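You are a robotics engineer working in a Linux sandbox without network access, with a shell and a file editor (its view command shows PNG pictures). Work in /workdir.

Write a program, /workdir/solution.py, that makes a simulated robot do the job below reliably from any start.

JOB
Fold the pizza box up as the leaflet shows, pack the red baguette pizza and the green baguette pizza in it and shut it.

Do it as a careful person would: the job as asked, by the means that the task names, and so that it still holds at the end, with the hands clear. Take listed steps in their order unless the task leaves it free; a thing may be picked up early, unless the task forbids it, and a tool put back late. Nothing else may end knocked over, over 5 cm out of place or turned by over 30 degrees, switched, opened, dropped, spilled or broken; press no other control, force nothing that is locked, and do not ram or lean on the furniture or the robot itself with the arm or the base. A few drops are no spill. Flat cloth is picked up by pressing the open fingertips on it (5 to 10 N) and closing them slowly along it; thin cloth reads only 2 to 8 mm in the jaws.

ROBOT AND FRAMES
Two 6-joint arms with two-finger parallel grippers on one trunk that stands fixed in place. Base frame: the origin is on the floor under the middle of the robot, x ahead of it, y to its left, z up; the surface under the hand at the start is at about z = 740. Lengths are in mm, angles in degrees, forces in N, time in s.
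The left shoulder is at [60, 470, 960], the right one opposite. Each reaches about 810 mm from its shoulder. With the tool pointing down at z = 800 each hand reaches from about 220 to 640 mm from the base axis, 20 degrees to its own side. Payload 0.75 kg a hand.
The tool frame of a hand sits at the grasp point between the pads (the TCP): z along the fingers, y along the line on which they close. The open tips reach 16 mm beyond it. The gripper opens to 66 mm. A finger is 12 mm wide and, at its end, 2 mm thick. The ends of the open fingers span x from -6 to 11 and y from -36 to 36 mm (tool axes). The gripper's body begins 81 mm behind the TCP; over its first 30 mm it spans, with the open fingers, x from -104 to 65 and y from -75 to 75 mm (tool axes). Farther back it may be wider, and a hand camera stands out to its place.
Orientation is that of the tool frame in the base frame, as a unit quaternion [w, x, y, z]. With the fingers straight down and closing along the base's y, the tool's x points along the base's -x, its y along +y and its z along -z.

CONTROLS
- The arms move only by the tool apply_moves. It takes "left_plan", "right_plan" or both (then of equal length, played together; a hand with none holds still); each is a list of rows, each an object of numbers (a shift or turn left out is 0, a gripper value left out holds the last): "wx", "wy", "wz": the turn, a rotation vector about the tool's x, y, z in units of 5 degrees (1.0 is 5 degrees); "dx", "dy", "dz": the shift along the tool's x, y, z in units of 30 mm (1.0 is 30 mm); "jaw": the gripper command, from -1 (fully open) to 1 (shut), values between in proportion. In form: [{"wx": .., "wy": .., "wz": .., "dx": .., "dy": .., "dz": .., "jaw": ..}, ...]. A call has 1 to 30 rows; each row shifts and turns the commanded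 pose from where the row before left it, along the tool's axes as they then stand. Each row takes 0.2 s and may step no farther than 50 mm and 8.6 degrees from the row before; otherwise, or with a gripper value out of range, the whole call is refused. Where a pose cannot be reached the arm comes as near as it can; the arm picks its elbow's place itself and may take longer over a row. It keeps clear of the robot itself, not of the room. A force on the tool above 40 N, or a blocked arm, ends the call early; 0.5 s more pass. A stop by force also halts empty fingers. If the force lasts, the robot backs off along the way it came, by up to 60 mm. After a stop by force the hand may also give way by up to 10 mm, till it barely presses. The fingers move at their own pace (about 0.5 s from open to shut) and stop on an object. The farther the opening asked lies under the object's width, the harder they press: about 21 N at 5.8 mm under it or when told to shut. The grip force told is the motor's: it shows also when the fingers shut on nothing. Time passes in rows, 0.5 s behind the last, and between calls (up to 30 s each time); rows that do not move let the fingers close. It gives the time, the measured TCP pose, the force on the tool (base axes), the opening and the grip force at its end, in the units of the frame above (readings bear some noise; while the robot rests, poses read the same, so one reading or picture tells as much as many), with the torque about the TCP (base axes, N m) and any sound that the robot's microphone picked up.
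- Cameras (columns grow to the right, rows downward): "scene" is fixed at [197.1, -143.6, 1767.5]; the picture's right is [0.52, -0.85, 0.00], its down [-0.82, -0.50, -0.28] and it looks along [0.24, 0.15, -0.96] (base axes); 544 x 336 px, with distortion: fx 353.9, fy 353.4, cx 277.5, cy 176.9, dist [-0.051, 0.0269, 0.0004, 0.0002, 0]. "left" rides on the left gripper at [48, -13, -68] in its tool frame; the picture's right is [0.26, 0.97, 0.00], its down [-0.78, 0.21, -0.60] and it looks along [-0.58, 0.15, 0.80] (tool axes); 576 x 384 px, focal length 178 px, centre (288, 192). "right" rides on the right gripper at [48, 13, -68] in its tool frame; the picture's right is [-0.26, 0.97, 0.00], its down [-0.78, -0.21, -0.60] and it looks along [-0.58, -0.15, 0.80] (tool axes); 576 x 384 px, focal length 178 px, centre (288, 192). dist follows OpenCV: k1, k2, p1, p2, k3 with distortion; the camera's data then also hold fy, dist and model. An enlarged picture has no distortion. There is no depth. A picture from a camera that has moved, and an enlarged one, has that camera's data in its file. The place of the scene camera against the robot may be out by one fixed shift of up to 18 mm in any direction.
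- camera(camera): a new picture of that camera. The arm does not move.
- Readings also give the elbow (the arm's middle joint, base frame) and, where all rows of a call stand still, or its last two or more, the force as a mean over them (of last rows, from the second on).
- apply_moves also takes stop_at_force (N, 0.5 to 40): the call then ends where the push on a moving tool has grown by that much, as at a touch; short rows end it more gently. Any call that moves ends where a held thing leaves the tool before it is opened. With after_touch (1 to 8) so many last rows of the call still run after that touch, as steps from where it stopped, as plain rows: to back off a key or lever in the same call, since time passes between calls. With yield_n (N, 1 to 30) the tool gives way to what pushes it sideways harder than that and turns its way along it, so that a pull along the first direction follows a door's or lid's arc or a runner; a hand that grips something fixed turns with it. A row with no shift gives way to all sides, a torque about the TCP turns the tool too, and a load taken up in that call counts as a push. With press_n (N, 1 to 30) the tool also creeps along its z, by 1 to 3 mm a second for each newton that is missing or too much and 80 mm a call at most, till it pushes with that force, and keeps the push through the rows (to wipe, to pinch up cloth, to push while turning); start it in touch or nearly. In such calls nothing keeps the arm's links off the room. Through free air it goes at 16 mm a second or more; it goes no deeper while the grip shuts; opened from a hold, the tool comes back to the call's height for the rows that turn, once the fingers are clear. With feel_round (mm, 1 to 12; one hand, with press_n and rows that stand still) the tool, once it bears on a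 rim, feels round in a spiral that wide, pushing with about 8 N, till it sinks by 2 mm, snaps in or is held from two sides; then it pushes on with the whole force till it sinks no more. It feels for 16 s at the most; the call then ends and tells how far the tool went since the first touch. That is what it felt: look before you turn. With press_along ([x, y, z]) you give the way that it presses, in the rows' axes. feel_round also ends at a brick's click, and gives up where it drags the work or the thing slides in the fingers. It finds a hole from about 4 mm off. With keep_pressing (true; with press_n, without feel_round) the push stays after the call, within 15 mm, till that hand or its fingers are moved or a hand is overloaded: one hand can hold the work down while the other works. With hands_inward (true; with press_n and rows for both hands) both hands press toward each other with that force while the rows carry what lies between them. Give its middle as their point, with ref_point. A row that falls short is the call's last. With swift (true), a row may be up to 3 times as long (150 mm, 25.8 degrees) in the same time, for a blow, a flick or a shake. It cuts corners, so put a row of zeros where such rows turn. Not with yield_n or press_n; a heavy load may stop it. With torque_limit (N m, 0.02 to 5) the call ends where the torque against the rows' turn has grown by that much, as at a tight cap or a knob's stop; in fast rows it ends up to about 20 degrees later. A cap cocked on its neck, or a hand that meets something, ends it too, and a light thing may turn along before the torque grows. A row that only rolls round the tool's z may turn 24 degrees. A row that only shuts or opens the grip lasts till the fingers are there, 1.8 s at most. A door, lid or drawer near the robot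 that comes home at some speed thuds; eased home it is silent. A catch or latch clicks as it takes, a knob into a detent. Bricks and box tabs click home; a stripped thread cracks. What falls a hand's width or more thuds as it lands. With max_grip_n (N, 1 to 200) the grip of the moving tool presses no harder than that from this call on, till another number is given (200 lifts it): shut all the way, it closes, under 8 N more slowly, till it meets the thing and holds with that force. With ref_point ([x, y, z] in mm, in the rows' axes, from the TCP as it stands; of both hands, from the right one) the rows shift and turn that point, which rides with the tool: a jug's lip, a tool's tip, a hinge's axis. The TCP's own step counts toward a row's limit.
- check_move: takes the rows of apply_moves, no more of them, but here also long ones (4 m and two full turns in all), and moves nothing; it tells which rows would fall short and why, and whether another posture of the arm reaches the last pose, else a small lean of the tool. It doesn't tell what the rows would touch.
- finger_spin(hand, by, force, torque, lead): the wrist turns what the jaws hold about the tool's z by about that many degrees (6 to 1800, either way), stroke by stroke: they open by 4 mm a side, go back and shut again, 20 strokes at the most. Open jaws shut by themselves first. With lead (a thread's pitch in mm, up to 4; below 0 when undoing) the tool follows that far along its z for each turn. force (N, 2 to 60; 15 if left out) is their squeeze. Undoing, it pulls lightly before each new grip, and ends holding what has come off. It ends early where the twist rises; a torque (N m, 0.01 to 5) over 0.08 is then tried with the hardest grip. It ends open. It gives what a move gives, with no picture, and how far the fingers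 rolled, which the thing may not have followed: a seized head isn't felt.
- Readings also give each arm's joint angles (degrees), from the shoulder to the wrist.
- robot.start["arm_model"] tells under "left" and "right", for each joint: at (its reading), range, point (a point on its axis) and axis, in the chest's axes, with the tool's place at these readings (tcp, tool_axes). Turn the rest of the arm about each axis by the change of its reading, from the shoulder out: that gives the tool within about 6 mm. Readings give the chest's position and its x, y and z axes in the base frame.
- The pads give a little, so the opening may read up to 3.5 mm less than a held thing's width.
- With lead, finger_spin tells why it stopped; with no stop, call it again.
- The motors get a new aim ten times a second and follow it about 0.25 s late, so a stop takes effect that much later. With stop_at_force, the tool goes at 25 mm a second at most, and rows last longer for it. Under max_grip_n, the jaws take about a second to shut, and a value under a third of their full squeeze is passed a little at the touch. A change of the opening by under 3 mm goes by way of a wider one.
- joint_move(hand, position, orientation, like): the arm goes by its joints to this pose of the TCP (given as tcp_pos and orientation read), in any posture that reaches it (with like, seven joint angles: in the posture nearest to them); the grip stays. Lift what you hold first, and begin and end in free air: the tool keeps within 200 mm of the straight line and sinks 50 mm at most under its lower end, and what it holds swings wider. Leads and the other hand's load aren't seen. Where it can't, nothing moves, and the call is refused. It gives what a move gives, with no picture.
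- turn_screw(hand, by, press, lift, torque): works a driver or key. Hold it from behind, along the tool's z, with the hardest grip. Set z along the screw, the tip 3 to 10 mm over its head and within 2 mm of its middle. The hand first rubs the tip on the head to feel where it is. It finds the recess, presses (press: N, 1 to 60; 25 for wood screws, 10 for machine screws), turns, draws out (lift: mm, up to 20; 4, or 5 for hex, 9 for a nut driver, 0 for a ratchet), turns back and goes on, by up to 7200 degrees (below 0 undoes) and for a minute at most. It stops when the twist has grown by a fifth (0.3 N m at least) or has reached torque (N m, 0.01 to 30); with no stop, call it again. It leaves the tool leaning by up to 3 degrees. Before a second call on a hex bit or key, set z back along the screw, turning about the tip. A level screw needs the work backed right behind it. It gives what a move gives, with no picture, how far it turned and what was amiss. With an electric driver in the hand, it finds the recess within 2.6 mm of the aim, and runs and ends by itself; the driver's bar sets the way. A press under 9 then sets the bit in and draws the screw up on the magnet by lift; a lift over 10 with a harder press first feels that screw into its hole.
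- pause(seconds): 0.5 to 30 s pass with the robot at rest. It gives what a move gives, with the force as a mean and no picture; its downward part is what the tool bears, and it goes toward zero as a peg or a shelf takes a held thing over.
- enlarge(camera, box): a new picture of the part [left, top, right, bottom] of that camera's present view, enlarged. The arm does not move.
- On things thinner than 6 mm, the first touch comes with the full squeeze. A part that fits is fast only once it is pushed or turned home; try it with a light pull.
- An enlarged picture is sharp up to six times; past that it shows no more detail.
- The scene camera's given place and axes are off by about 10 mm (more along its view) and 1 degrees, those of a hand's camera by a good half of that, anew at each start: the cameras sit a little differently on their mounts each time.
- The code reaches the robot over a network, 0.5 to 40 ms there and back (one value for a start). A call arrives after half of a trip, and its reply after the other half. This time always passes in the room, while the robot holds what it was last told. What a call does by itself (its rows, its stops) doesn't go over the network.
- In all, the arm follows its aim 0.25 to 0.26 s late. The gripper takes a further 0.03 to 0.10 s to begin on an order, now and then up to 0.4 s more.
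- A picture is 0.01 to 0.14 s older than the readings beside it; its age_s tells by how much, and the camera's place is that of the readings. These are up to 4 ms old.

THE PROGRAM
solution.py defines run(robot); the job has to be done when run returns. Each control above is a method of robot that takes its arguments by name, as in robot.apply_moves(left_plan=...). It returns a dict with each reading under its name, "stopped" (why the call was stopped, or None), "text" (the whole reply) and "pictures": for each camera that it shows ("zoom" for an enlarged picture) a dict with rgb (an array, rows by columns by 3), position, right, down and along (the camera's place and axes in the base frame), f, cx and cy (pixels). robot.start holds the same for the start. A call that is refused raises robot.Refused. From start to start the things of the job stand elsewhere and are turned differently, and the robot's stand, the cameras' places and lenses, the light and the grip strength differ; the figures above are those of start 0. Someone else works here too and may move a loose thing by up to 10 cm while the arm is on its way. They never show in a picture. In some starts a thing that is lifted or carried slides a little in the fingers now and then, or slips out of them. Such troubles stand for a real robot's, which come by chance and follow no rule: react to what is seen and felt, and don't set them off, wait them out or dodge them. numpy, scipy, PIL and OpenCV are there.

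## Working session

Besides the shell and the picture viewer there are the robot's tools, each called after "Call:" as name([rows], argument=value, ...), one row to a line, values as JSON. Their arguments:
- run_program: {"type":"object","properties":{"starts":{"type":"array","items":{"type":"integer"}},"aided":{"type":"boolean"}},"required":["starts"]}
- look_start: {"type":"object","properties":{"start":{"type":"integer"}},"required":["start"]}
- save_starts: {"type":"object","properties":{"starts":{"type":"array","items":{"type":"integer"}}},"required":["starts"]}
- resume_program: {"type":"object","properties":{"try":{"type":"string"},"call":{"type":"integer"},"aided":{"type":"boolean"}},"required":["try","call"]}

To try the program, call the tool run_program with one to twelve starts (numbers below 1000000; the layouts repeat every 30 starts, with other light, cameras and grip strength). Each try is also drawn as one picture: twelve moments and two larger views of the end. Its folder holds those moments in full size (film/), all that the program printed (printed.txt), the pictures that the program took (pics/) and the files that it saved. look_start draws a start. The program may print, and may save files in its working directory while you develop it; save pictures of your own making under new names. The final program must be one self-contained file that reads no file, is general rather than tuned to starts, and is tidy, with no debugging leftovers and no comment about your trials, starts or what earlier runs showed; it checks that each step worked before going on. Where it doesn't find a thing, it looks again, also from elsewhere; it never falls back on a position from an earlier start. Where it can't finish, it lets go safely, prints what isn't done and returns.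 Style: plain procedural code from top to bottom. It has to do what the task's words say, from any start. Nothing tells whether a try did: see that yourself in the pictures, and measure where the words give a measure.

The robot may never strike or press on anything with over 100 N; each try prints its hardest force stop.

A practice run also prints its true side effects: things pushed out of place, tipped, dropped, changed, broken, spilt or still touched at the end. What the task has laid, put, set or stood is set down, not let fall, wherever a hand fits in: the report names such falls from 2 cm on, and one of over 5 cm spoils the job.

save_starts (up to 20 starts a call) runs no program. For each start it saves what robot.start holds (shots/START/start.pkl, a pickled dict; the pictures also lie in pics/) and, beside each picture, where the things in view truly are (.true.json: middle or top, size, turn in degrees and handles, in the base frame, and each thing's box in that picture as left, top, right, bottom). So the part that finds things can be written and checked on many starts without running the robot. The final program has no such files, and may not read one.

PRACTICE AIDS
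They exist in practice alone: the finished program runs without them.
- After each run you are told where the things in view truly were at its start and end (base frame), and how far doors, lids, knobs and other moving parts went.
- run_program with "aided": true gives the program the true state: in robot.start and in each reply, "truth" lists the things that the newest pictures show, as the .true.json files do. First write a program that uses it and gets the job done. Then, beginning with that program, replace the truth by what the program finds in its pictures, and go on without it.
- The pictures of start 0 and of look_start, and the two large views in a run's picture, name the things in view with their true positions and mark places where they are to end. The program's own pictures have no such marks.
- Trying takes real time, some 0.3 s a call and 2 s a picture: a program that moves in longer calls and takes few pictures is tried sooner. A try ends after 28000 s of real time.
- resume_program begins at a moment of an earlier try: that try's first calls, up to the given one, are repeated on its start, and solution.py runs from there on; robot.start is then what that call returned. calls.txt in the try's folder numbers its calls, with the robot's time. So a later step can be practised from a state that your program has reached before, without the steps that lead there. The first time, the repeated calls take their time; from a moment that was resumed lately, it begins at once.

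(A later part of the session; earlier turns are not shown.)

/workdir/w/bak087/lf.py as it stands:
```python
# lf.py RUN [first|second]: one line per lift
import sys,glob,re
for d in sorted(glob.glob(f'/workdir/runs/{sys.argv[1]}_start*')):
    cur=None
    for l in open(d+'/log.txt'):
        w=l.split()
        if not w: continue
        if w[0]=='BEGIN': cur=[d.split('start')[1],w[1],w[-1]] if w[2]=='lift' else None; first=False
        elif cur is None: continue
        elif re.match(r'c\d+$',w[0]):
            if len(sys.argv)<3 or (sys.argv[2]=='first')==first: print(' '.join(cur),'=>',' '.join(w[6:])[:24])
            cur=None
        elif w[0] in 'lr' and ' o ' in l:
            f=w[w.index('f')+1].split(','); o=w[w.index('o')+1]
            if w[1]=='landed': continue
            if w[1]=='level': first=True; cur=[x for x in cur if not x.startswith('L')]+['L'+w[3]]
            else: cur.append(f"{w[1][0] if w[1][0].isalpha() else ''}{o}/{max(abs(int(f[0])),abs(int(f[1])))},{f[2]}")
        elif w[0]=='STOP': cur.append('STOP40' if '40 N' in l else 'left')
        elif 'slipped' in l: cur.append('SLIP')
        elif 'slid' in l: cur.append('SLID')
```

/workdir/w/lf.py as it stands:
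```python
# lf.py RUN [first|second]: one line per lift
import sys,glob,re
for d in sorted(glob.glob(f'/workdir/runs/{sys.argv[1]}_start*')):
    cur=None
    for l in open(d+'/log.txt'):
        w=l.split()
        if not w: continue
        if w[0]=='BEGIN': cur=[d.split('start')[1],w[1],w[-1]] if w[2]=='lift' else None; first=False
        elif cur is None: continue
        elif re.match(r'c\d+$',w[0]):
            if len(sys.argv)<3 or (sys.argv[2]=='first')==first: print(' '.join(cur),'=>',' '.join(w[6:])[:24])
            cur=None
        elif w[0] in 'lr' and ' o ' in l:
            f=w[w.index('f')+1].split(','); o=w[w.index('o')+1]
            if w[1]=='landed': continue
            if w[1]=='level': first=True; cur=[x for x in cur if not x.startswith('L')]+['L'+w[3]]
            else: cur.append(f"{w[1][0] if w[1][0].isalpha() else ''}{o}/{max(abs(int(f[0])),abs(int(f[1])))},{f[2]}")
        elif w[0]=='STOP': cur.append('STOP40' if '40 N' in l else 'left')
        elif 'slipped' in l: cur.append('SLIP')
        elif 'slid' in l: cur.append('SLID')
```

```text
truly, parts that move: pizza box inner wall turns from 90 (shut) to 0 (open) degrees: -0 at the start, -0.1 to 24.6 on the way, 9.3 at the end; pizza box left front ear turns from 90 (shut) to 0 (open) degrees: -0 at the start, -0 to 0.3 on the way, 0.2 at the end; pizza box wall top turns from 90 (shut) to 0 (open) degrees: -0 at the start, -0.6 to 1.2 on the way, 0.4 at the end; pizza box left side turns from 90 (shut) to 0 (open) degrees: 0 at the start, 0 to 25.3 on the way, 9.5 at the end; pizza box front wall turns from 90 (shut) to 0 (open) degrees: -0 at the start, -0.2 to 0.5 on the way, -0.2 at the end; pizza box left back ear turns from 90 (shut) to 0 (open) degrees: 0 at the start, 0 to 0.2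 on the way, 0.1 at the end; pizza box back wall turns from 90 (shut) to 0 (open) degrees: -0 at the start, -0.4 to 0.2 on the way, 0 at the end; pizza box right front ear turns from 90 (shut) to 0 (open) degrees: -0 at the start, -0 to 0.1 on the way, 0.1 at the end
DONE
END 361s cpu 25 sim 308.4 calls 167

start 14: the program ran to its end; ended at 253 s after 129 calls; force stops 1, the hardest at 40 N; side effects: none; picture: runs/089_start14/film.png
truly, at the start (base frame, mm): pizza box middle [380.0, 130.0, 741.0], turned 35.0 degrees; red baguette pizza middle [354.0, -154.0, 761.0], turned 99.0 degrees; pizza box inside top [379.0, 131.0, 743.0], turned 35.0 degrees; green baguette pizza middle [362.0, -221.0, 761.0], turned 94.0 degrees; serving board middle [358.0, -188.0, 746.0], turned 96.0 degrees; pizza box left side middle [283.0, 63.0, 741.0], turned to 0.0 degrees (shut 90.0, open 0.0); pizza box back wall middle [310.0, 231.0, 741.0], turned to -0.0 degrees (shut 90.0, open 0.0); pizza box left back ear middle [213.0, 164.0, 741.0], turned to 0.0 degrees (shut 90.0, open 0.0); pizza box left front ear middle [353.0, -38.0, 741.0], turned to -0.0 degrees (shut 90.0, open 0.0); pizza box right side middle [477.0, 197.0, 741.0], turned to -0.0 degrees (shut 90.0, open 0.0); pizza box front wall middle [450.0, 29.0, 741.0], turned to -0.0 degrees (shut 90.0, open 0.0); pizza box right back ear middle [407.0, 298.0, 741.0], turned to 0.0 degrees (shut 90.0, open 0.0); pizza box inner wall middle [484.0, -20.0, 741.0], turned to -0.0 degrees (shut 90.0, open 0.0); pizza box wall top middle [468.0, 4.0, 741.0], turned to -0.0 degrees (shut 90.0, open 0.0); red napkin middle [336.0, -402.0, 757.0], its own corners [[353.0, -472.0, 741.0],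 [434.0, -377.0, 764.0], [373.0, -279.0, 741.0], [257.0, -412.0, 741.0]], 34% lying open; pizza box lid middle [243.0, 328.0, 741.0], turned to -0.0 degrees (shut 90.0, open 0.0)
truly, at the end (base frame, mm): pizza box middle [374.0, 129.0, 742.0], turned 36.0 degrees; red baguette pizza middle [354.0, -154.0, 761.0], turned 99.0 degrees; pizza box inside top [373.0, 130.0, 743.0], turned 36.0 degrees; green baguette pizza middle [362.0, -221.0, 761.0], turned 94.0 degrees; red napkin middle [336.0, -402.0, 757.0], its own corners [[353.0, -472.0, 741.0], [434.0, -377.0, 764.0], [373.0, -279.0, 741.0], [257.0, -412.0, 741.0]], 34% lying open; brown pot lid middle [391.0, 652.0, 747.0], turned 90.0 degrees; pizza box right lid wing middle [316.0, 390.0, 742.0], turned to 0.2 degrees (shut 90.0, open 0.0); pizza box lid flap middle [164.0, 414.0, 742.0], turned to 0.2 degrees (shut 90.0, open 0.0); pizza box lid middle [231.0, 323.0, 741.0], turned to 0.0 degrees (shut 90.0, open 0.0); serving board middle [358.0, -188.0, 746.0], turned 96.0 degrees; brown pot lid middle [391.0, 740.0, 747.0], turned 90.0 degrees; blue pot lid middle [486.0, 652.0, 747.0], turned 90.0 degrees; pizza box right back ear middle [396.0, 297.0, 746.0], turned to 0.7 degrees (shut 90.0, open 0.0); yellow dish cloth middle [564.0, -403.0, 754.0], its own corners [[664.0, -404.0, 751.0], [613.0, -365.0, 741.0], [461.0, -377.0, 741.0], [583.0, -517.0, 742.0]], 37% lying open; red pot lid middle [486.0, 740.0, 747.0], turned 90.0 degrees; pizza box left lid wing middle [142.0, 262.0, 741.0], turned to -0.0 degrees (shut 90.0, open 0.0)
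truly, parts that move: pizza box left side turns from 90 (shut) to 0 (open) degrees: 0 at the start, 0 to 24.6 on the way, 9.1 at the end; pizza box back wall turns from 90 (shut) to 0 (open) degrees: -0 at the start, -0.2 to 0.2 on the way, 0 at the end; pizza box left back ear turns from 90 (shut) to 0 (open) degrees: 0 at the start, 0 to 0.5 on the way, 0.4 at the end; pizza box left front ear turns from 90 (shut) to 0 (open) degrees: -0 at the start, -0 to 0.4 on the way, 0.3 at the end; pizza box right side turns from 90 (shut) to 0 (open) degrees: -0 at the start, -0 to 24 on the way, 8.8 at the end; pizza box front wall turns from 90 (shut) to 0 (open) degrees: -0 at the start, -0.4 to 0.5 on the way, -0 at the end; pizza box right back ear turns from 90 (shut) to 0 (open) degrees: 0 at the start, 0 to 1.2 on the way, 0.7 at the end; pizza box inner wall turns from 90 (shut) to 0 (open) degrees: -0 at the start, -0 to 25.4 on the way, 9.9 at the end
DONE
END 301s cpu 29 sim 252.8 calls 129

start 0: the program ran to its end; ended at 261 s after 127 calls; force stops 0; side effects: none; picture: runs/089_start0/film.png
truly, at the start (base frame, mm): pizza box middle [417.0, 54.0, 741.0], turned 12.0 degrees; red baguette pizza middle [440.0, -222.0, 761.0], turned 101.0 degrees; pizza box inside top [417.0, 55.0, 743.0], turned 12.0 degrees; green baguette pizza middle [450.0, -290.0, 761.0], turned 96.0 degrees; red napkin middle [386.0, -502.0, 757.0], its own corners [[403.0, -572.0, 741.0], [484.0, -477.0, 764.0], [423.0, -379.0, 741.0], [307.0, -512.0, 741.0]], 34% lying open; pizza box left side middle [302.0, 29.0, 741.0], turned to 0.0 degrees (shut 90.0, open 0.0); pizza box left back ear middle [277.0, 149.0, 741.0], turned to 0.0 degrees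 (shut 90.0, open 0.0); serving board middle [445.0, -256.0, 746.0], turned 98.0 degrees; pizza box back wall middle [392.0, 174.0, 741.0], turned to -0.0 degrees (shut 90.0, open 0.0); yellow dish cloth middle [614.0, -503.0, 754.0], its own corners [[714.0, -504.0, 751.0], [663.0, -465.0, 741.0], [511.0, -477.0, 741.0], [633.0, -617.0, 742.0]], 37% lying open; pizza box left front ear middle [327.0, -91.0, 741.0], turned to -0.0 degrees (shut 90.0, open 0.0); pizza box front wall middle [443.0, -67.0, 741.0], turned to -0.0 degrees (shut 90.0, open 0.0); pizza box right side middle [533.0, 78.0, 741.0], turned to 0.0 degrees (shut 90.0, open 0.0); pizza box left lid wing middle [262.0, 271.0, 741.0], turned to 0.0 degrees (shut 90.0, open 0.0); pizza box right back ear middle [508.0, 198.0, 741.0], turned to 0.0 degrees (shut 90.0, open 0.0); pizza box lid middle [368.0, 290.0, 741.0], turned to 0.0 degrees (shut 90.0, open 0.0)
truly, at the end (base frame, mm): pizza box middle [407.0, 53.0, 742.0], turned 14.0 degrees; red baguette pizza middle [440.0, -222.0, 761.0], turned 101.0 degrees; pizza box inside top [406.0, 54.0, 743.0], turned 14.0 degrees; green baguette pizza middle [450.0, -290.0, 761.0], turned 96.0 degrees; pizza box lid flap middle [321.0, 397.0, 742.0], turned to 0.1 degrees (shut 90.0, open 0.0); red napkin middle [386.0, -502.0, 757.0], its own corners [[403.0, -572.0, 741.0], [484.0, -477.0, 764.0], [423.0, -379.0, 741.0], [307.0, -512.0, 741.0]], 34% lying open; brown pot lid middle [441.0, 552.0, 747.0], turned 90.0 degrees; pizza box lid middle [348.0, 287.0, 741.0], turned to 0.0 degrees (shut 90.0, open 0.0); pizza box left lid wing middle [243.0, 264.0, 741.0], turned to -0.0 degrees (shut 90.0, open 0.0); serving board middle [445.0, -256.0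, 746.0], turned 98.0 degrees; pizza box right lid wing middle [452.0, 316.0, 745.0], turned to 9.7 degrees (shut 90.0, open 0.0); brown pot lid middle [441.0, 640.0, 747.0], turned 90.0 degrees; blue pot lid middle [536.0, 552.0, 747.0], turned 90.0 degrees; pizza box back wall middle [377.0, 172.0, 742.0], turned to 0.0 degrees (shut 90.0, open 0.0); pizza box left front ear middle [322.0, -95.0, 742.0], turned to 0.1 degrees (shut 90.0, open 0.0); red pot lid middle [536.0, 640.0, 747.0], turned 90.0 degrees
truly, parts that move: pizza box left side turns from 90 (shut) to 0 (open) degrees: 0 at the start, 0 to 0.1 on the way, 0.1 at the end; pizza box left back ear turns from 90 (shut) to 0 (open) degrees: 0 at the start, 0 to 0.1 on the way, 0.1 at the end; pizza box back wall turns from 90 (shut) to 0 (open) degrees: -0 at the start, -0.1 to 0.2 on the way, 0 at the end; pizza box left front ear turns from 90 (shut) to 0 (open) degrees: -0 at the start, -0 to 0.1 on the way, 0.1 at the end; pizza box front wall turns from 90 (shut) to 0 (open) degrees: -0 at the start, -0.3 to 0.4 on the way, -0.1 at the end; pizza box right side turns from 90 (shut) to 0 (open) degrees: 0 at the start, 0 to 24.6 on the way, 9 at the end; pizza box left lid wing turns from 90 (shut) to 0 (open) degrees: 0 at the start, 0 to 0 on the way, -0 at the end; pizza box right back ear turns from 90 (shut) to 0 (open) degrees: 0 at the start, 0 to 0.1 on the way, 0.1 at the end
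DONE
END 305s cpu 24 sim 261.3 calls 127

start 17: the program ran to its end; ended at 281 s after 150 calls; force stops 2, the hardest at 41 N; side effects: none; picture: runs/089_start17/film.png
truly, at the start (base frame, mm): pizza box middle [348.0, 57.0, 741.0], turned -12.0 degrees; red baguette pizza middle [404.0, -217.0, 761.0], turned 92.0 degrees; pizza box inside top [349.0, 58.0, 743.0], turned -12.0 degrees; green baguette pizza middle [403.0, -285.0, 761.0], turned 87.0 degrees; serving board middle [404.0, -251.0, 746.0], turned 89.0 degrees; pizza box left side middle [233.0, 81.0, 741.0], turned to 0.0 degrees (shut 90.0, open 0.0); pizza box inner wall middle [310.0, -122.0, 741.0], turned to -0.0 degrees (shut 90.0, open 0.0); pizza box right front ear middle [438.0, -88.0, 741.0], turned to -0.0 degrees (shut 90.0, open 0.0); pizza box front wall middle [323.0, -64.0, 741.0], turned to -0.0 degrees (shut 90.0, open 0.0); pizza box left front ear middle [208.0, -39.0, 741.0], turned to -0.0 degrees (shut 90.0, open 0.0); pizza box wall top middle [317.0, -93.0, 741.0], turned to -0.0 degrees (shut 90.0, open 0.0); pizza box left back ear middle [259.0, 201.0, 741.0], turned to 0.0 degrees (shut 90.0, open 0.0); pizza box back wall middle [374.0, 177.0, 741.0], turned to -0.0 degrees (shut 90.0, open 0.0); pizza box right side middle [464.0, 32.0, 741.0], turned to 0.0 degrees (shut 90.0, open 0.0); red napkin middle [336.0, -502.0, 757.0], its own corners [[353.0, -572.0, 741.0], [434.0, -477.0, 764.0], [373.0, -379.0, 741.0], [257.0, -512.0, 741.0]], 34% lying open; pizza box right back ear middle [489.0, 152.0, 741.0], turned to 0.0 degrees (shut 90.0, open 0.0)
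truly, at the end (base frame, mm): pizza box middle [341.0, 55.0, 742.0], turned -12.0 degrees; red baguette pizza middle [404.0, -217.0, 761.0], turned 92.0 degrees; pizza box inside top [341.0, 56.0, 743.0], turned -12.0 degrees; green baguette pizza middle [403.0, -285.0, 761.0], turned 87.0 degrees; red napkin middle [336.0, -502.0, 757.0], its own corners [[353.0, -572.0, 741.0], [434.0, -477.0, 764.0], [373.0, -379.0, 741.0], [257.0, -512.0, 741.0]], 34% lying open; brown pot lid middle [391.0, 552.0, 747.0], turned 90.0 degrees; brown pot lid middle [391.0, 640.0, 747.0], turned 90.0 degrees; serving board middle [404.0, -251.0, 746.0], turned 89.0 degrees; pizza box lid flap middle [414.0, 402.0, 742.0], turned to 0.0 degrees (shut 90.0, open 0.0); blue pot lid middle [486.0, 552.0, 747.0], turned 90.0 degrees; pizza box left lid wing middle [286.0, 316.0, 742.0], turned to 0.7 degrees (shut 90.0, open 0.0); red pot lid middle [486.0, 640.0, 747.0], turned 90.0 degrees; pizza box inner wall middle [303.0, -123.0, 747.0], turned to 11.0 degrees (shut 90.0, open 0.0); pizza box lid middle [390.0, 291.0, 741.0], turned to 0.0 degrees (shut 90.0, open 0.0); yoghurt maker middle [379.0, 830.0, 761.0], turned -90.0 degrees; yellow dish cloth middle [564.0, -503.0, 754.0], its own corners [[664.0, -504.0, 751.0], [613.0, -465.0, 741.0], [461.0, -477.0, 741.0], [583.0, -617.0, 742.0]], 37% lying open
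truly, parts that move: pizza box left side turns from 90 (shut) to 0 (open) degrees: 0 at the start, 0 to 0.1 on the way, 0.1 at the end; pizza box inner wall turns from 90 (shut) to 0 (open) degrees: -0 at the start, -0 to 27 on the way, 11 at the end; pizza box right front ear turns from 90 (shut) to 0 (open) degrees: -0 at the start, -0 to 0.1 on the way, 0 at the end; pizza box front wall turns from 90 (shut) to 0 (open) degrees: -0 at the start, -0.5 to 0.9 on the way, -0.2 at the end; pizza box left front ear turns from 90 (shut) to 0 (open) degrees: -0 at the start, -0 to 0.2 on the way, 0.2 at the end; pizza box wall top turns from 90 (shut) to 0 (open) degrees: -0 at the start, -0.3 to 5.2 on the way, 0.3 at the end; pizza box left back ear turns from 90 (shut) to 0 (open) degrees: 0 at the start, 0 to 0.1 on the way, 0.1 at the end; pizza box back wall turns from 90 (shut) to 0 (open) degrees: -0 at the start, -0.3 to 0.3 on the way, 0 at the end
DONE
END 330s cpu 28 sim 281.2 calls 150

start 19: the program ran to its end; ended at 330 s after 168 calls; force stops 0; side effects: none; picture: runs/089_start19/film.png
truly, at the start (base frame, mm): pizza box middle [433.0, 90.0, 741.0], turned 4.0 degrees; red baguette pizza middle [528.0, -293.0, 761.0], turned -67.0 degrees; pizza box inside top [433.0, 91.0, 743.0], turned 4.0 degrees; green baguette pizza middle [504.0, -229.0, 761.0], turned -72.0 degrees; pizza box left side middle [315.0, 81.0, 741.0], turned to 0.0 degrees (shut 90.0, open 0.0); pizza box left front ear middle [324.0, -41.0, 741.0], turned to -0.0 degrees (shut 90.0, open 0.0); pizza box left back ear middle [306.0, 203.0, 741.0], turned to 0.0 degrees (shut 90.0, open 0.0); pizza box front wall middle [442.0, -33.0, 741.0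], turned to -0.0 degrees (shut 90.0, open 0.0); pizza box back wall middle [424.0, 213.0, 741.0], turned to -0.0 degrees (shut 90.0, open 0.0); pizza box wall top middle [444.0, -63.0, 741.0], turned to -0.0 degrees (shut 90.0, open 0.0); pizza box inner wall middle [446.0, -92.0, 741.0], turned to -0.0 degrees (shut 90.0, open 0.0); pizza box right side middle [551.0, 98.0, 741.0], turned to 0.0 degrees (shut 90.0, open 0.0); pizza box right front ear middle [560.0, -24.0, 741.0], turned to -0.0 degrees (shut 90.0, open 0.0); pizza box right back ear middle [542.0, 220.0, 741.0], turned to 0.0 degrees (shut 90.0, open 0.0); pizza box left lid wing middle [307.0, 326.0, 741.0], turned to 0.0 degrees (shut 90.0, open 0.0); pizza box lid middle [415.0, 330.0, 741.0], turned to 0.0 degrees (shut 90.0, open 0.0)
truly, at the end (base frame, mm): pizza box middle [431.0, 85.0, 742.0], turned 6.0 degrees; red baguette pizza middle [528.0, -293.0, 761.0], turned -67.0 degrees; pizza box inside top [431.0, 87.0, 743.0], turned 6.0 degrees; green baguette pizza middle [504.0, -229.0, 761.0], turned -72.0 degrees; red napkin middle [336.0, -502.0, 757.0], its own corners [[353.0, -572.0, 741.0], [434.0, -477.0, 764.0], [373.0, -379.0, 741.0], [257.0, -512.0, 741.0]], 34% lying open; brown pot lid middle [391.0, 552.0, 747.0], turned 90.0 degrees; brown pot lid middle [391.0, 640.0, 747.0], turned 90.0 degrees; pizza box lid flap middle [391.0, 437.0, 745.0], turned to 10.2 degrees (shut 90.0, open 0.0); blue pot lid middle [486.0, 552.0, 747.0], turned 90.0 degrees; pizza box left lid wing middle [297.0, 316.0, 745.0], turned to 9.6 degrees (shut 90.0, open 0.0); red pot lid middle [486.0, 640.0, 747.0], turned 90.0 degrees; pizza box lid middle [404.0, 325.0, 741.0], turned to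 0.0 degrees (shut 90.0, open 0.0); serving board middle [516.0, -261.0, 746.0], turned -70.0 degrees; yoghurt maker middle [379.0, 830.0, 761.0], turned -90.0 degrees; yellow dish cloth middle [564.0, -503.0, 754.0], its own corners [[664.0, -504.0, 751.0], [613.0, -465.0, 741.0], [461.0, -477.0, 741.0], [583.0, -617.0, 742.0]], 37% lying open; pizza box right lid wing middle [511.0, 341.0, 745.0], turned to 9.7 degrees (shut 90.0, open 0.0)
truly, parts that move: pizza box left side turns from 90 (shut) to 0 (open) degrees: 0 at the start, 0 to 25.6 on the way, 9.8 at the end; pizza box left front ear turns from 90 (shut) to 0 (open) degrees: -0 at the start, -0 to 0.2 on the way, 0.1 at the end; pizza box left back ear turns from 90 (shut) to 0 (open) degrees: 0 at the start, 0 to 0 on the way, 0 at the end; pizza box front wall turns from 90 (shut) to 0 (open) degrees: -0 at the start, -0.2 to 1 on the way, -0.2 at the end; pizza box back wall turns from 90 (shut) to 0 (open) degrees: -0 at the start, -0.1 to 0.2 on the way, 0 at the end; pizza box wall top turns from 90 (shut) to 0 (open) degrees: -0 at the start, -0.7 to 5.5 on the way, 0.2 at the end; pizza box inner wall turns from 90 (shut) to 0 (open) degrees: -0 at the start, -0.1 to 24.3 on the way, 9 at the end; pizza box right side turns from 90 (shut) to 0 (open) degrees: 0 at the start, 0 to 24.8 on the way, 9.6 at the end
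DONE
END 386s cpu 28 sim 329.9 calls 168

start 18: the program ran to its end; ended at 240 s after 125 calls; force stops 0; side effects: none; picture: runs/089_start18/film.png
truly, at the start (base frame, mm): pizza box middle [335.0, 122.0, 741.0], turned 5.0 degrees; red baguette pizza middle [360.0, -152.0, 761.0], turned 83.0 degrees; pizza box inside top [335.0, 124.0, 743.0], turned 5.0 degrees; green baguette pizza middle [348.0, -219.0, 761.0], turned 78.0 degrees; pizza box back wall middle [323.0, 245.0, 741.0], turned to -0.0 degrees (shut 90.0, open 0.0); pizza box right side middle [452.0, 133.0, 741.0], turned to 0.0 degrees (shut 90.0, open 0.0); pizza box right back ear middle [441.0, 255.0, 741.0], turned to 0.0 degrees (shut 90.0, open 0.0); pizza box left side middle [217.0, 111.0, 741.0], turned to -0.0 degrees (shut 90.0, open 0.0); pizza box left back ear middle [206.0, 233.0, 741.0], turned to 0.0 degrees (shut 90.0, open 0.0); pizza box front wall middle [346.0, -1.0, 741.0], turned to -0.0 degrees (shut 90.0, open 0.0); pizza box lid middle [312.0, 362.0, 741.0], turned to 0.0 degrees (shut 90.0, open 0.0); pizza box right front ear middle [464.0, 11.0, 741.0], turned to -0.0 degrees (shut 90.0, open 0.0); pizza box right lid wing middle [419.0, 376.0, 741.0], turned to 0.0 degrees (shut 90.0, open 0.0); serving board middle [354.0, -185.0, 746.0], turned 80.0 degrees; pizza box inner wall middle [352.0, -60.0, 741.0], turned to -0.0 degrees (shut 90.0, open 0.0); pizza box wall top middle [349.0, -31.0, 741.0], turned to -0.0 degrees (shut 90.0, open 0.0)
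truly, at the end (base frame, mm): pizza box middle [329.0, 123.0, 742.0], turned 7.0 degrees; red baguette pizza middle [360.0, -152.0, 761.0], turned 83.0 degrees; pizza box inside top [329.0, 125.0, 743.0], turned 7.0 degrees; green baguette pizza middle [348.0, -219.0, 761.0], turned 78.0 degrees; red napkin middle [336.0, -402.0, 757.0], its own corners [[353.0, -472.0, 741.0], [434.0, -377.0, 764.0], [373.0, -279.0, 741.0], [257.0, -412.0, 741.0]], 34% lying open; pizza box lid flap middle [287.0, 475.0, 742.0], turned to 0.1 degrees (shut 90.0, open 0.0); brown pot lid middle [391.0, 652.0, 747.0], turned 90.0 degrees; pizza box lid middle [300.0, 363.0, 741.0], turned to 0.0 degrees (shut 90.0, open 0.0); pizza box left lid wing middle [193.0, 354.0, 741.0], turned to -0.0 degrees (shut 90.0, open 0.0); pizza box right lid wing middle [407.0, 379.0, 742.0], turned to 0.1 degrees (shut 90.0, open 0.0); brown pot lid middle [391.0, 740.0, 747.0], turned 90.0 degrees; serving board middle [354.0, -185.0, 746.0], turned 80.0 degrees; blue pot lid middle [486.0, 652.0, 747.0], turned 90.0 degrees; yellow dish cloth middle [564.0, -403.0, 754.0], its own corners [[664.0, -404.0, 751.0], [613.0, -365.0, 741.0], [461.0, -377.0, 741.0], [583.0, -517.0, 742.0]], 37% lying open; red pot lid middle [486.0, 740.0, 747.0], turned 90.0 degrees; pizza box back wall middle [314.0, 246.0, 742.0], turned to 0.0 degrees (shut 90.0, open 0.0)
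truly, parts that move: pizza box back wall turns from 90 (shut) to 0 (open) degrees: -0 at the start, -0.1 to 0.1 on the way, 0 at the end; pizza box right side turns from 90 (shut) to 0 (open) degrees: 0 at the start, 0 to 13.4 on the way, 4.2 at the end; pizza box right back ear turns from 90 (shut) to 0 (open) degrees: 0 at the start, 0 to 0.1 on the way, 0.1 at the end; pizza box left side turns from 90 (shut) to 0 (open) degrees: -0 at the start, -0 to -0 on the way, -0 at the end; pizza box left back ear turns from 90 (shut) to 0 (open) degrees: 0 at the start, 0 to 0.1 on the way, 0.1 at the end; pizza box front wall turns from 90 (shut) to 0 (open) degrees: -0 at the start, -0.9 to 0.1 on the way, -0.2 at the end; pizza box lid turns from 90 (shut) to 0 (open) degrees: 0 at the start, -0.2 to 0.1 on the way, 0 at the end; pizza box right front ear turns from 90 (shut) to 0 (open) degrees: -0 at the start, -0 to 0.1 on the way, 0.1 at the end
DONE
END 286s cpu 28 sim 239.8 calls 125

start 23: the program ran to its end; ended at 289 s after 147 calls; force stops 0; side effects: none; picture: runs/089_start23/film.png
truly, at the start (base frame, mm): pizza box middle [368.0, 83.0, 741.0], turned 25.0 degrees; red baguette pizza middle [487.0, -228.0, 761.0], turned 124.0 degrees; pizza box inside top [367.0, 84.0, 743.0], turned 25.0 degrees; green baguette pizza middle [522.0, -286.0, 761.0], turned 119.0 degrees; pizza box back wall middle [316.0, 194.0, 741.0], turned to -0.0 degrees (shut 90.0, open 0.0); pizza box left side middle [261.0, 32.0, 741.0], turned to 0.0 degrees (shut 90.0, open 0.0); pizza box left back ear middle [209.0, 143.0, 741.0], turned to 0.0 degrees (shut 90.0, open 0.0); serving board middle [505.0, -257.0, 746.0], turned 121.0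 degrees; pizza box right side middle [475.0, 133.0, 741.0], turned to 0.0 degrees (shut 90.0, open 0.0); pizza box right back ear middle [423.0, 244.0, 741.0], turned to 0.0 degrees (shut 90.0, open 0.0); pizza box front wall middle [421.0, -29.0, 741.0], turned to -0.0 degrees (shut 90.0, open 0.0); pizza box lid middle [266.0, 301.0, 741.0], turned to -0.0 degrees (shut 90.0, open 0.0); pizza box left front ear middle [314.0, -78.0, 741.0], turned to -0.0 degrees (shut 90.0, open 0.0); pizza box wall top middle [433.0, -56.0, 741.0], turned to -0.0 degrees (shut 90.0, open 0.0); pizza box inner wall middle [446.0, -83.0, 741.0], turned to -0.0 degrees (shut 90.0, open 0.0); pizza box left lid wing middle [166.0, 258.0, 741.0], turned to 0.0 degrees (shut 90.0, open 0.0)
truly, at the end (base frame, mm): pizza box middle [371.0, 87.0, 742.0], turned 25.0 degrees; red baguette pizza middle [487.0, -228.0, 761.0], turned 124.0 degrees; pizza box inside top [370.0, 89.0, 743.0], turned 25.0 degrees; green baguette pizza middle [522.0, -286.0, 761.0], turned 119.0 degrees; red napkin middle [336.0, -502.0, 757.0], its own corners [[353.0, -572.0, 741.0], [434.0, -477.0, 764.0], [373.0, -379.0, 741.0], [257.0, -512.0, 741.0]], 34% lying open; brown pot lid middle [391.0, 552.0, 747.0], turned 90.0 degrees; pizza box lid flap middle [224.0, 410.0, 745.0], turned to 9.3 degrees (shut 90.0, open 0.0); brown pot lid middle [391.0, 640.0, 747.0], turned 90.0 degrees; blue pot lid middle [486.0, 552.0, 747.0], turned 90.0 degrees; pizza box right lid wing middle [367.0, 355.0, 742.0], turned to 0.1 degrees (shut 90.0, open 0.0); red pot lid middle [486.0, 640.0, 747.0], turned 90.0 degrees; pizza box lid middle [271.0, 307.0, 741.0], turned to 0.0 degrees (shut 90.0, open 0.0);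 serving board middle [505.0, -257.0, 746.0], turned 121.0 degrees; pizza box left lid wing middle [171.0, 265.0, 741.0], turned to 0.0 degrees (shut 90.0, open 0.0); yellow dish cloth middle [564.0, -503.0, 754.0], its own corners [[664.0, -504.0, 751.0], [613.0, -465.0, 741.0], [461.0, -477.0, 741.0], [583.0, -617.0, 742.0]], 37% lying open; timer knob middle [576.0, 630.0, 749.0], turned -20.0 degrees
truly, parts that move: pizza box back wall turns from 90 (shut) to 0 (open) degrees: -0 at the start, -0 to 0.4 on the way, 0 at the end; pizza box left side turns from 90 (shut) to 0 (open) degrees: 0 at the start, 0 to 25.4 on the way, 9.8 at the end; pizza box left back ear turns from 90 (shut) to 0 (open) degrees: 0 at the start, 0 to 0 on the way, 0 at the end; pizza box right side turns from 90 (shut) to 0 (open) degrees: 0 at the start, 0 to 24.4 on the way, 9 at the end; pizza box right back ear turns from 90 (shut) to 0 (open) degrees: 0 at the start, 0 to 0.1 on the way, 0 at the end; pizza box front wall turns from 90 (shut) to 0 (open) degrees: -0 at the start, -0.2 to 0.9 on the way, -0 at the end; pizza box lid turns from 90 (shut) to 0 (open) degrees: -0 at the start, -0.2 to -0 on the way, 0 at the end; pizza box left front ear turns from 90 (shut) to 0 (open) degrees: -0 at the start, -0 to 0.4 on the way, 0.3 at the end
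DONE
END 347s cpu 28 sim 289.1 calls 147

start 24: the program ran to its end; ended at 318 s after 169 calls; force stops 0; side effects: none; picture: runs/089_start24/film.png
truly, at the start (base frame, mm): pizza box middle [373.0, 101.0, 741.0], turned -18.0 degrees; red baguette pizza middle [488.0, -137.0, 761.0], turned 112.0 degrees; pizza box inside top [373.0, 102.0, 743.0], turned -18.0 degrees; green baguette pizza middle [510.0, -201.0, 761.0], turned 107.0 degrees; pizza box back wall middle [411.0, 218.0, 741.0], turned to -0.0 degrees (shut 90.0, open 0.0); pizza box left back ear middle [299.0, 254.0, 741.0], turned to 0.0 degrees (shut 90.0, open 0.0); pizza box left side middle [261.0, 137.0, 741.0], turned to 0.0 degrees (shut 90.0, open 0.0); pizza box right back ear middle [523.0, 180.0, 741.0], turned to 0.0 degrees (shut 90.0, open 0.0); pizza box right side middle [485.0, 64.0, 741.0], turned to 0.0 degrees (shut 90.0, open 0.0); pizza box inner wall middle [316.0, -73.0, 741.0], turned to -0.0 degrees (shut 90.0, open 0.0); pizza box lid middle [448.0, 330.0, 741.0], turned to 0.0 degrees (shut 90.0, open 0.0); pizza box wall top middle [325.0, -45.0, 741.0], turned to -0.0 degrees (shut 90.0, open 0.0); pizza box front wall middle [334.0, -17.0, 741.0], turned to -0.0 degrees (shut 90.0, open 0.0); pizza box left lid wing middle [347.0, 367.0, 741.0], turned to 0.0 degrees (shut 90.0, open 0.0); pizza box right lid wing middle [552.0, 299.0, 741.0], turned to 0.0 degrees (shut 90.0, open 0.0); pizza box left front ear middle [222.0, 21.0, 741.0], turned to -0.0 degrees (shut 90.0, open 0.0)
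truly, at the end (base frame, mm): pizza box middle [374.0, 97.0, 742.0], turned -17.0 degrees; red baguette pizza middle [488.0, -137.0, 761.0], turned 113.0 degrees; pizza box inside top [374.0, 99.0, 743.0], turned -17.0 degrees; green baguette pizza middle [511.0, -201.0, 761.0], turned 108.0 degrees; red napkin middle [336.0, -402.0, 757.0], its own corners [[353.0, -472.0, 741.0], [434.0, -377.0, 764.0], [373.0, -279.0, 741.0], [257.0, -412.0, 741.0]], 34% lying open; brown pot lid middle [391.0, 652.0, 747.0], turned 90.0 degrees; pizza box left lid wing middle [341.0, 363.0, 745.0], turned to 10.0 degrees (shut 90.0, open 0.0); brown pot lid middle [391.0, 740.0, 747.0], turned 90.0 degrees; pizza box lid flap middle [476.0, 437.0, 745.0], turned to 10.0 degrees (shut 90.0, open 0.0); blue pot lid middle [486.0, 652.0, 747.0], turned 90.0 degrees; pizza box lid middle [443.0, 328.0, 741.0], turned to 0.0 degrees (shut 90.0, open 0.0); pizza box left back ear middle [297.0, 248.0, 746.0], turned to 0.1 degrees (shut 90.0, open 0.0); red pot lid middle [486.0, 740.0, 747.0], turned 90.0 degrees; yellow dish cloth middle [564.0, -403.0, 754.0], its own corners [[664.0, -404.0, 751.0], [613.0, -365.0, 741.0], [461.0, -377.0, 741.0], [583.0, -517.0, 742.0]], 37% lying open; pizza box inner wall middle [322.0, -77.0, 746.0], turned to 10.6 degrees (shut 90.0, open 0.0); serving board middle [499.0, -170.0, 746.0], turned 110.0 degrees
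truly, parts that move: pizza box back wall turns from 90 (shut) to 0 (open) degrees: -0 at the start, -0.1 to 0.2 on the way, -0 at the end; pizza box left back ear turns from 90 (shut) to 0 (open) degrees: 0 at the start, 0 to 0.2 on the way, 0.1 at the end; pizza box left side turns from 90 (shut) to 0 (open) degrees: 0 at the start, 0 to 25.3 on the way, 9.7 at the end; pizza box right back ear turns from 90 (shut) to 0 (open) degrees: 0 at the start, 0 to 0.3 on the way, 0.3 at the end; pizza box right side turns from 90 (shut) to 0 (open) degrees: 0 at the start, 0 to 24.4 on the way, 7.9 at the end; pizza box inner wall turns from 90 (shut) to 0 (open) degrees: -0 at the start, -0 to 26.4 on the way, 10.6 at the end; pizza box lid turns from 90 (shut) to 0 (open) degrees: 0 at the start, -0.2 to 0.1 on the way, 0 at the end; pizza box wall top turns from 90 (shut) to 0 (open) degrees: -0 at the start, -0.4 to 5.4 on the way, 0.3 at the end
DONE
END 383s cpu 27 sim 317.9 calls 169

start 26: the program ran to its end; ended at 284 s after 147 calls; force stops 1, the hardest at 40 N; side effects: none; picture: runs/089_start26/film.png
truly, at the start (base frame, mm): pizza box middle [356.0, 86.0, 741.0], turned 18.0 degrees; red baguette pizza middle [513.0, -253.0, 761.0], turned -77.0 degrees; pizza box inside top [355.0, 88.0, 743.0], turned 18.0 degrees; green baguette pizza middle [501.0, -187.0, 761.0], turned -82.0 degrees; pizza box back wall middle [317.0, 203.0, 741.0], turned to -0.0 degrees (shut 90.0, open 0.0); pizza box left side middle [243.0, 49.0, 741.0], turned to -0.0 degrees (shut 90.0, open 0.0); pizza box left back ear middle [205.0, 165.0, 741.0], turned to 0.0 degrees (shut 90.0, open 0.0); pizza box right side middle [468.0, 123.0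, 741.0], turned to -0.0 degrees (shut 90.0, open 0.0); pizza box right back ear middle [429.0, 240.0, 741.0], turned to 0.0 degrees (shut 90.0, open 0.0); pizza box front wall middle [394.0, -31.0, 741.0], turned to -0.0 degrees (shut 90.0, open 0.0); serving board middle [507.0, -220.0, 746.0], turned -80.0 degrees; pizza box inner wall middle [413.0, -87.0, 741.0], turned to -0.0 degrees (shut 90.0, open 0.0); pizza box lid middle [279.0, 315.0, 741.0], turned to -0.0 degrees (shut 90.0, open 0.0); pizza box wall top middle [404.0, -59.0, 741.0], turned to -0.0 degrees (shut 90.0, open 0.0); pizza box left front ear middle [282.0, -67.0, 741.0], turned to -0.0 degrees (shut 90.0, open 0.0); pizza box right front ear middle [506.0, 7.0, 741.0], turned to -0.0 degrees (shut 90.0, open 0.0)
truly, at the end (base frame, mm): pizza box middle [359.0, 84.0, 742.0], turned 21.0 degrees; red baguette pizza middle [513.0, -253.0, 761.0], turned -77.0 degrees; pizza box inside top [359.0, 86.0, 743.0], turned 21.0 degrees; green baguette pizza middle [501.0, -187.0, 761.0], turned -82.0 degrees; red napkin middle [336.0, -502.0, 757.0], its own corners [[353.0, -572.0, 741.0], [434.0, -477.0, 764.0], [373.0, -378.0, 741.0], [258.0, -512.0, 741.0]], 34% lying open; brown pot lid middle [391.0, 552.0, 747.0], turned 90.0 degrees; pizza box lid flap middle [231.0, 414.0, 745.0], turned to 10.3 degrees (shut 90.0, open 0.0); brown pot lid middle [391.0, 640.0, 747.0], turned 90.0 degrees; blue pot lid middle [486.0, 552.0, 747.0], turned 90.0 degrees; pizza box right lid wing middle [371.0, 351.0, 742.0], turned to 0.2 degrees (shut 90.0, open 0.0); red pot lid middle [486.0, 640.0, 747.0], turned 90.0 degrees; pizza box lid middle [272.0, 309.0, 741.0], turned to 0.0 degrees (shut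 90.0, open 0.0); pizza box left lid wing middle [170.0, 273.0, 741.0], turned to -0.0 degrees (shut 90.0, open 0.0); serving board middle [507.0, -220.0, 746.0], turned -80.0 degrees; yoghurt maker middle [379.0, 830.0, 761.0], turned -90.0 degrees; yellow dish cloth middle [565.0, -503.0, 754.0], its own corners [[664.0, -504.0, 751.0], [613.0, -465.0, 741.0], [462.0, -477.0, 741.0], [584.0, -616.0, 742.0]], 37% lying open
truly, parts that move: pizza box back wall turns from 90 (shut) to 0 (open) degrees: -0 at the start, -0.3 to 0.1 on the way, 0 at the end; pizza box left side turns from 90 (shut) to 0 (open) degrees: -0 at the start, -0 to 24.2 on the way, 8.9 at the end; pizza box left back ear turns from 90 (shut) to 0 (open) degrees: 0 at the start, 0 to 0.2 on the way, 0.2 at the end; pizza box right side turns from 90 (shut) to 0 (open) degrees: -0 at the start, -0 to 24.7 on the way, 9.5 at the end; pizza box right back ear turns from 90 (shut) to 0 (open) degrees: 0 at the start, 0 to 0.1 on the way, 0 at the end; pizza box front wall turns from 90 (shut) to 0 (open) degrees: -0 at the start, -0.2 to 0.4 on the way, -0.2 at the end; pizza box inner wall turns from 90 (shut) to 0 (open) degrees: -0 at the start, -0 to 25.8 on the way, 10.2 at the end; pizza box lid turns from 90 (shut) to 0 (open) degrees: -0 at the start, -0.2 to 0.3 on the way, 0 at the end
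DONE
END 347s cpu 29 sim 283.6 calls 147

start 28: the program ran to its end; ended at 328 s after 169 calls; force stops 0; side effects: none; picture: runs/089_start28/film.png
truly, at the start (base frame, mm): pizza box middle [427.0, 247.0, 741.0], turned -8.0 degrees; red baguette pizza middle [406.0, -94.0, 761.0], turned 95.0 degrees; pizza box inside top [428.0, 248.0, 743.0], turned -8.0 degrees; green baguette pizza middle [408.0, -162.0, 761.0], turned 90.0 degrees; pizza box front wall middle [411.0, 125.0, 741.0], turned to -0.0 degrees (shut 90.0, open 0.0); pizza box left side middle [310.0, 262.0, 741.0], turned to 0.0 degrees (shut 90.0, open 0.0); pizza box left front ear middle [294.0, 141.0, 741.0], turned to -0.0 degrees (shut 90.0, open 0.0); pizza box wall top middle [407.0, 95.0, 741.0], turned to -0.0 degrees (shut 90.0, open 0.0); pizza box inner wall middle [403.0, 66.0, 741.0], turned to -0.0 degrees (shut 90.0, open 0.0); serving board middle [407.0, -128.0, 746.0], turned 92.0 degrees; pizza box right side middle [545.0, 231.0, 741.0], turned to 0.0 degrees (shut 90.0, open 0.0); pizza box right front ear middle [528.0, 110.0, 741.0], turned to -0.0 degrees (shut 90.0, open 0.0); pizza box back wall middle [444.0, 369.0, 741.0], turned to -0.0 degrees (shut 90.0, open 0.0); pizza box left back ear middle [327.0, 384.0, 741.0], turned to 0.0 degrees (shut 90.0, open 0.0); pizza box right back ear middle [561.0, 353.0, 741.0], turned to 0.0 degrees (shut 90.0, open 0.0); red napkin middle [386.0, -352.0, 757.0], its own corners [[403.0, -422.0, 741.0], [484.0, -327.0, 764.0], [423.0, -228.0, 741.0], [308.0, -362.0, 741.0]], 34% lying open
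truly, at the end (base frame, mm): pizza box middle [421.0, 243.0, 742.0], turned -8.0 degrees; red baguette pizza middle [406.0, -94.0, 761.0], turned 95.0 degrees; pizza box inside top [421.0, 244.0, 743.0], turned -8.0 degrees; green baguette pizza middle [408.0, -162.0, 761.0], turned 90.0 degrees; red napkin middle [386.0, -352.0, 757.0], its own corners [[403.0, -422.0, 741.0], [484.0, -327.0, 764.0], [423.0, -228.0, 741.0], [308.0, -362.0, 741.0]], 34% lying open; pizza box left lid wing middle [346.0, 500.0, 745.0], turned to 9.7 degrees (shut 90.0, open 0.0); brown pot lid middle [441.0, 702.0, 747.0], turned 90.0 degrees; pizza box lid flap middle [467.0, 594.0, 745.0], turned to 9.6 degrees (shut 90.0, open 0.0); brown pot lid middle [441.0, 790.0, 747.0], turned 90.0 degrees; pizza box lid middle [452.0, 482.0, 741.0], turned to 0.0 degrees (shut 90.0, open 0.0); pizza box left back ear middle [320.0, 380.0, 746.0], turned to 0.0 degrees (shut 90.0, open 0.0); blue pot lid middle [536.0, 702.0, 747.0], turned 90.0 degrees; serving board middle [407.0, -128.0, 746.0], turned 92.0 degrees; pizza box back wall middle [437.0, 365.0, 741.0], turned to 0.0 degrees (shut 90.0, open 0.0); red pot lid middle [536.0, 790.0, 747.0], turned 90.0 degrees; pizza box right lid wing middle [560.0, 471.0, 745.0], turned to 9.6 degrees (shut 90.0, open 0.0)
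truly, parts that move: pizza box front wall turns from 90 (shut) to 0 (open) degrees: -0 at the start, -0.2 to 0.3 on the way, -0.1 at the end; pizza box left side turns from 90 (shut) to 0 (open) degrees: 0 at the start, 0 to 24.9 on the way, 9.2 at the end; pizza box left front ear turns from 90 (shut) to 0 (open) degrees: -0 at the start, -0 to 0.2 on the way, 0.2 at the end; pizza box wall top turns from 90 (shut) to 0 (open) degrees: -0 at the start, -0.3 to 5 on the way, 0.1 at the end; pizza box inner wall turns from 90 (shut) to 0 (open) degrees: -0 at the start, -0 to 24.9 on the way, 9.5 at the end; pizza box right side turns from 90 (shut) to 0 (open) degrees: 0 at the start, 0 to 24.4 on the way, 8.9 at the end; pizza box right front ear turns from 90 (shut) to 0 (open) degrees: -0 at the start, -0 to -0 on the way, -0 at the end; pizza box back wall turns from 90 (shut) to 0 (open) degrees: -0 at the start, -0.1 to 0.2 on the way, 0 at the end
DONE
END 394s cpu 28 sim 327.8 calls 169
```

```bash
cd /workdir; python3 w/lf.py 089 | cut -c1-150 | sed 's/=> .*//' 
```

```text
0 50 fs L19 l55,4/0,7 p55,4/5,26 p55,5/6,24 g54,21/4,23 49,15/10,24 49,15/3,26 
0 69 fw L4 l47,6/1,8 p47,5/4,23 p47,6/4,24 g47,20/5,27 45,16/10,21 42,16/6,23 
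0 88 flap L-10 l49,9/1,12 p49,8/3,17 p49,8/3,24 g49,20/6,24 33,0/4,12 SLIP 
0 105 I L41 l53,4/2,4 p53,4/3,20 p53,4/5,22 g50,21/3,23 49,20/10,27 48,19/8,27 
14 49 fs L25 l55,4/1,8 p55,4/4,23 p55,4/4,24 g50,16/5,24 50,16/7,20 50,20/7,24 left 
14 70 ns L32 l54,5/3,9 p54,4/3,24 p54,4/3,23 g50,16/5,25 50,16/5,15 50,26/6,30 left 
14 91 fw L-10 l47,7/2,10 p47,8/4,16 p47,7/4,20 STOP40 
14 110 I L12 l52,5/3,9 p52,6/5,20 p52,5/4,21 g48,15/3,27 48,16/7,24 48,16/6,24 
17 51 fs L-0 l54,5/3,8 p54,4/2,27 p54,4/2,26 g48,13/6,23 49,13/10,24 49,14/5,26 
17 70 nw L35 l46,2/1,3 p46,3/2,8 p46,2/2,16 g42,13/5,22 STOP40 
17 91 fw L32 l47,3/2,8 p47,3/6,27 p47,4/3,24 STOP40 
17 111 flap L-14 l48,6/1,10 p48,6/4,20 p48,6/5,22 g43,17/3,24 36,0/5,22 SLIP 
17 129 I L8 l53,7/1,10 p53,7/2,16 p53,7/2,22 g49,19/6,21 49,18/12,29 48,14/7,27 
18 49 fs L37 l54,2/2,7 p54,1/2,22 p54,2/5,29 g50,14/6,26 50,14/9,23 43,0/2,26 SLIP 
18 68 fw L-12 l46,4/2,8 p46,4/5,22 p46,4/3,26 g43,17/6,26 36,0/5,19 SLIP 
18 85 flap L31 l47,5/1,8 p47,6/3,12 p47,5/4,23 g43,20/10,26 36,0/3,19 SLIP 
18 104 I L4 l53,5/1,6 p53,4/2,16 p53,5/2,20 g48,29/7,23 48,15/12,27 48,14/6,26 
19 50 fs L21 l55,6/1,8 p55,7/4,24 p55,6/5,27 g49,16/4,23 49,16/9,25 50,16/8,24 
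19 69 ns L-14 l54,4/1,5 p54,4/3,19 p54,4/3,22 g50,19/4,24 50,32/8,24 49,13/7,26 
19 88 nw L34 l45,0/1,3 p45,0/3,16 p45,0/4,16 g40,10/6,23 40,9/12,32 40,10/7,28 
19 109 fw L29 l46,4/1,5 p46,4/3,23 p46,3/2,28 g45,23/7,26 44,20/10,21 43,18/6,26 
19 128 flap L28 l47,8/3,9 p47,8/3,17 p47,8/5,20 g43,20/3,25 43,19/8,26 42,17/6,22 
19 148 I L1 l52,4/0,6 p52,5/3,22 p52,4/3,22 g49,20/6,24 49,19/7,22 48,17/6,25 
20 49 ns L44 l53,3/0,7 p53,2/1,17 p53,2/1,19 g49,14/7,21 49,12/8,25 49,13/7,27 
20 69 nw L36 l47,6/1,5 p47,5/1,17 p47,5/4,21 STOP40 
20 88 flap L27 l46,3/1,9 p46,3/6,20 p46,2/3,21 g42,16/5,28 42,32/8,20 42,14/5,28 
20 108 I L27 l52,4/2,7 p52,4/5,23 p52,4/4,25 g50,22/4,23 50,22/7,23 50,21/4,25 
23 49 fs L-6 l54,5/3,4 p54,4/6,27 p54,4/2,23 g51,16/6,27 50,16/5,19 50,32/5,22 left 
23 69 ns L6 l54,3/1,10 p54,4/5,21 p54,3/3,20 g51,17/4,26 50,15/5,20 50,32/6,25 left 
23 91 fw L30 l46,1/3,15 p46,2/5,24 p46,2/4,26 g38,2/6,26 SLID 
23 107 flap L16 l47,6/3,8 p47,5/1,19 p47,6/2,17 g43,16/8,28 42,15/9,27 42,14/5,20 
23 126 I L28 l52,6/2,8 p52,6/3,19 p52,6/6,21 g50,20/4,23 49,19/8,25 49,16/5,24 
24 50 fs L12 l54,4/4,8 p54,5/3,24 p54,5/1,27 g51,18/4,23 51,17/13,23 51,16/5,26 
24 68 ns L1 l55,4/2,5 p54,3/4,15 p54,3/2,19 g51,18/7,23 50,17/12,30 50,16/7,27 
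24 88 nw L33 l45,0/0,0 p45,0/1,18 p45,0/1,24 g41,13/7,21 41,13/9,24 41,14/8,27 
24 110 fw L31 l46,2/1,8 p46,2/3,22 p46,2/6,26 g44,19/5,25 43,18/13,26 43,17/6,25 
24 129 flap L22 l48,6/1,7 p48,6/5,22 p48,7/5,25 g43,18/3,22 40,12/3,22 40,11/4,30 
24 149 I L39 l52,2/1,7 p52,2/1,15 p52,2/1,21 g50,22/8,21 49,21/13,29 49,20/8,28 
26 49 fs L-3 l56,5/2,9 p56,5/5,23 p56,5/4,21 g54,22/3,25 50,16/7,20 50,16/5,27 
26 67 ns L-5 l56,6/2,8 p55,5/3,21 p55,6/2,23 g50,19/6,23 48,13/8,21 48,13/5,25 
26 85 fw L5 l49,8/0,10 p48,9/4,20 p48,9/3,26 g48,20/6,28 STOP40 
26 105 flap L-14 l48,7/2,13 p48,7/2,17 p48,7/4,21 g43,20/7,21 43,18/8,22 42,17/7,28 
26 125 I L-13 l53,4/1,4 p53,4/4,23 p53,4/4,21 g52,22/3,22 48,17/9,28 48,16/7,26 
28 51 fs L32 l53,2/1,7 p53,1/6,23 p53,1/5,26 g50,22/7,26 50,22/9,24 50,22/6,24 left 
28 71 ns L38 l53,1/2,12 p53,0/2,8 p53,0/1,16 g49,13/5,21 49,13/10,28 49,13/7,26 
28 91 nw L31 l46,3/0,5 p46,3/2,14 p46,2/2,16 g43,17/7,21 43,16/13,30 42,16/9,27 
28 110 fw L31 l47,3/1,8 p47,3/6,23 p47,3/5,27 g45,20/6,25 44,19/13,23 42,15/9,23 
28 130 flap L0 l47,5/1,8 p47,4/4,24 p47,5/3,23 g46,22/6,25 42,15/7,17 42,15/5,24 
28 150 I L37 l53,2/1,7 p53,3/4,22 p53,3/4,26 g50,20/6,25 50,20/10,23 48,15/5,24 
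4 49 fs L36 l54,3/2,8 p54,2/3,23 p54,2/3,25 g50,16/6,24 50,16/9,20 50,16/4,24 
4 68 fw L16 l46,4/0,6 p46,3/2,24 p46,4/4,25 g42,19/7,27 41,14/6,19 35,0/2,21 SLIP 
4 86 flap L4 l46,4/2,6 p46,4/1,11 p46,4/4,23 g43,19/6,26 42,17/8,27 42,16/7,26 
4 105 I L7 l53,4/0,8 p53,4/3,17 p53,4/3,21 g47,13/5,27 47,13/10,25 41,0/4,21 SLIP 
7 49 fs L12 l56,9/3,12 p56,8/6,22 p56,8/5,26 g56,20/1,23 50,15/12,24 41,0/1,27 SLIP 
7 67 ns L-15 l54,3/1,4 p54,3/1,14 p54,3/2,18 g50,16/4,25 50,21/11,28 50,20/8,29 left 
7 89 nw L34 l45,1/1,2 p45,0/1,13 p45,0/2,20 g42,16/6,20 STOP40 
7 111 fw L5 l47,4/0,5 p47,4/6,25 p47,4/4,25 g46,21/6,26 34,0/3,23 SLIP 
7 128 flap L1 l48,6/1,8 p47,5/5,21 p47,6/3,23 g43,19/7,26 42,14/5,18 41,14/5,30 
7 147 I L27 l52,3/2,6 p52,4/4,23 p52,3/6,26 g48,16/4,23 48,16/10,25 48,16/3,28 
```

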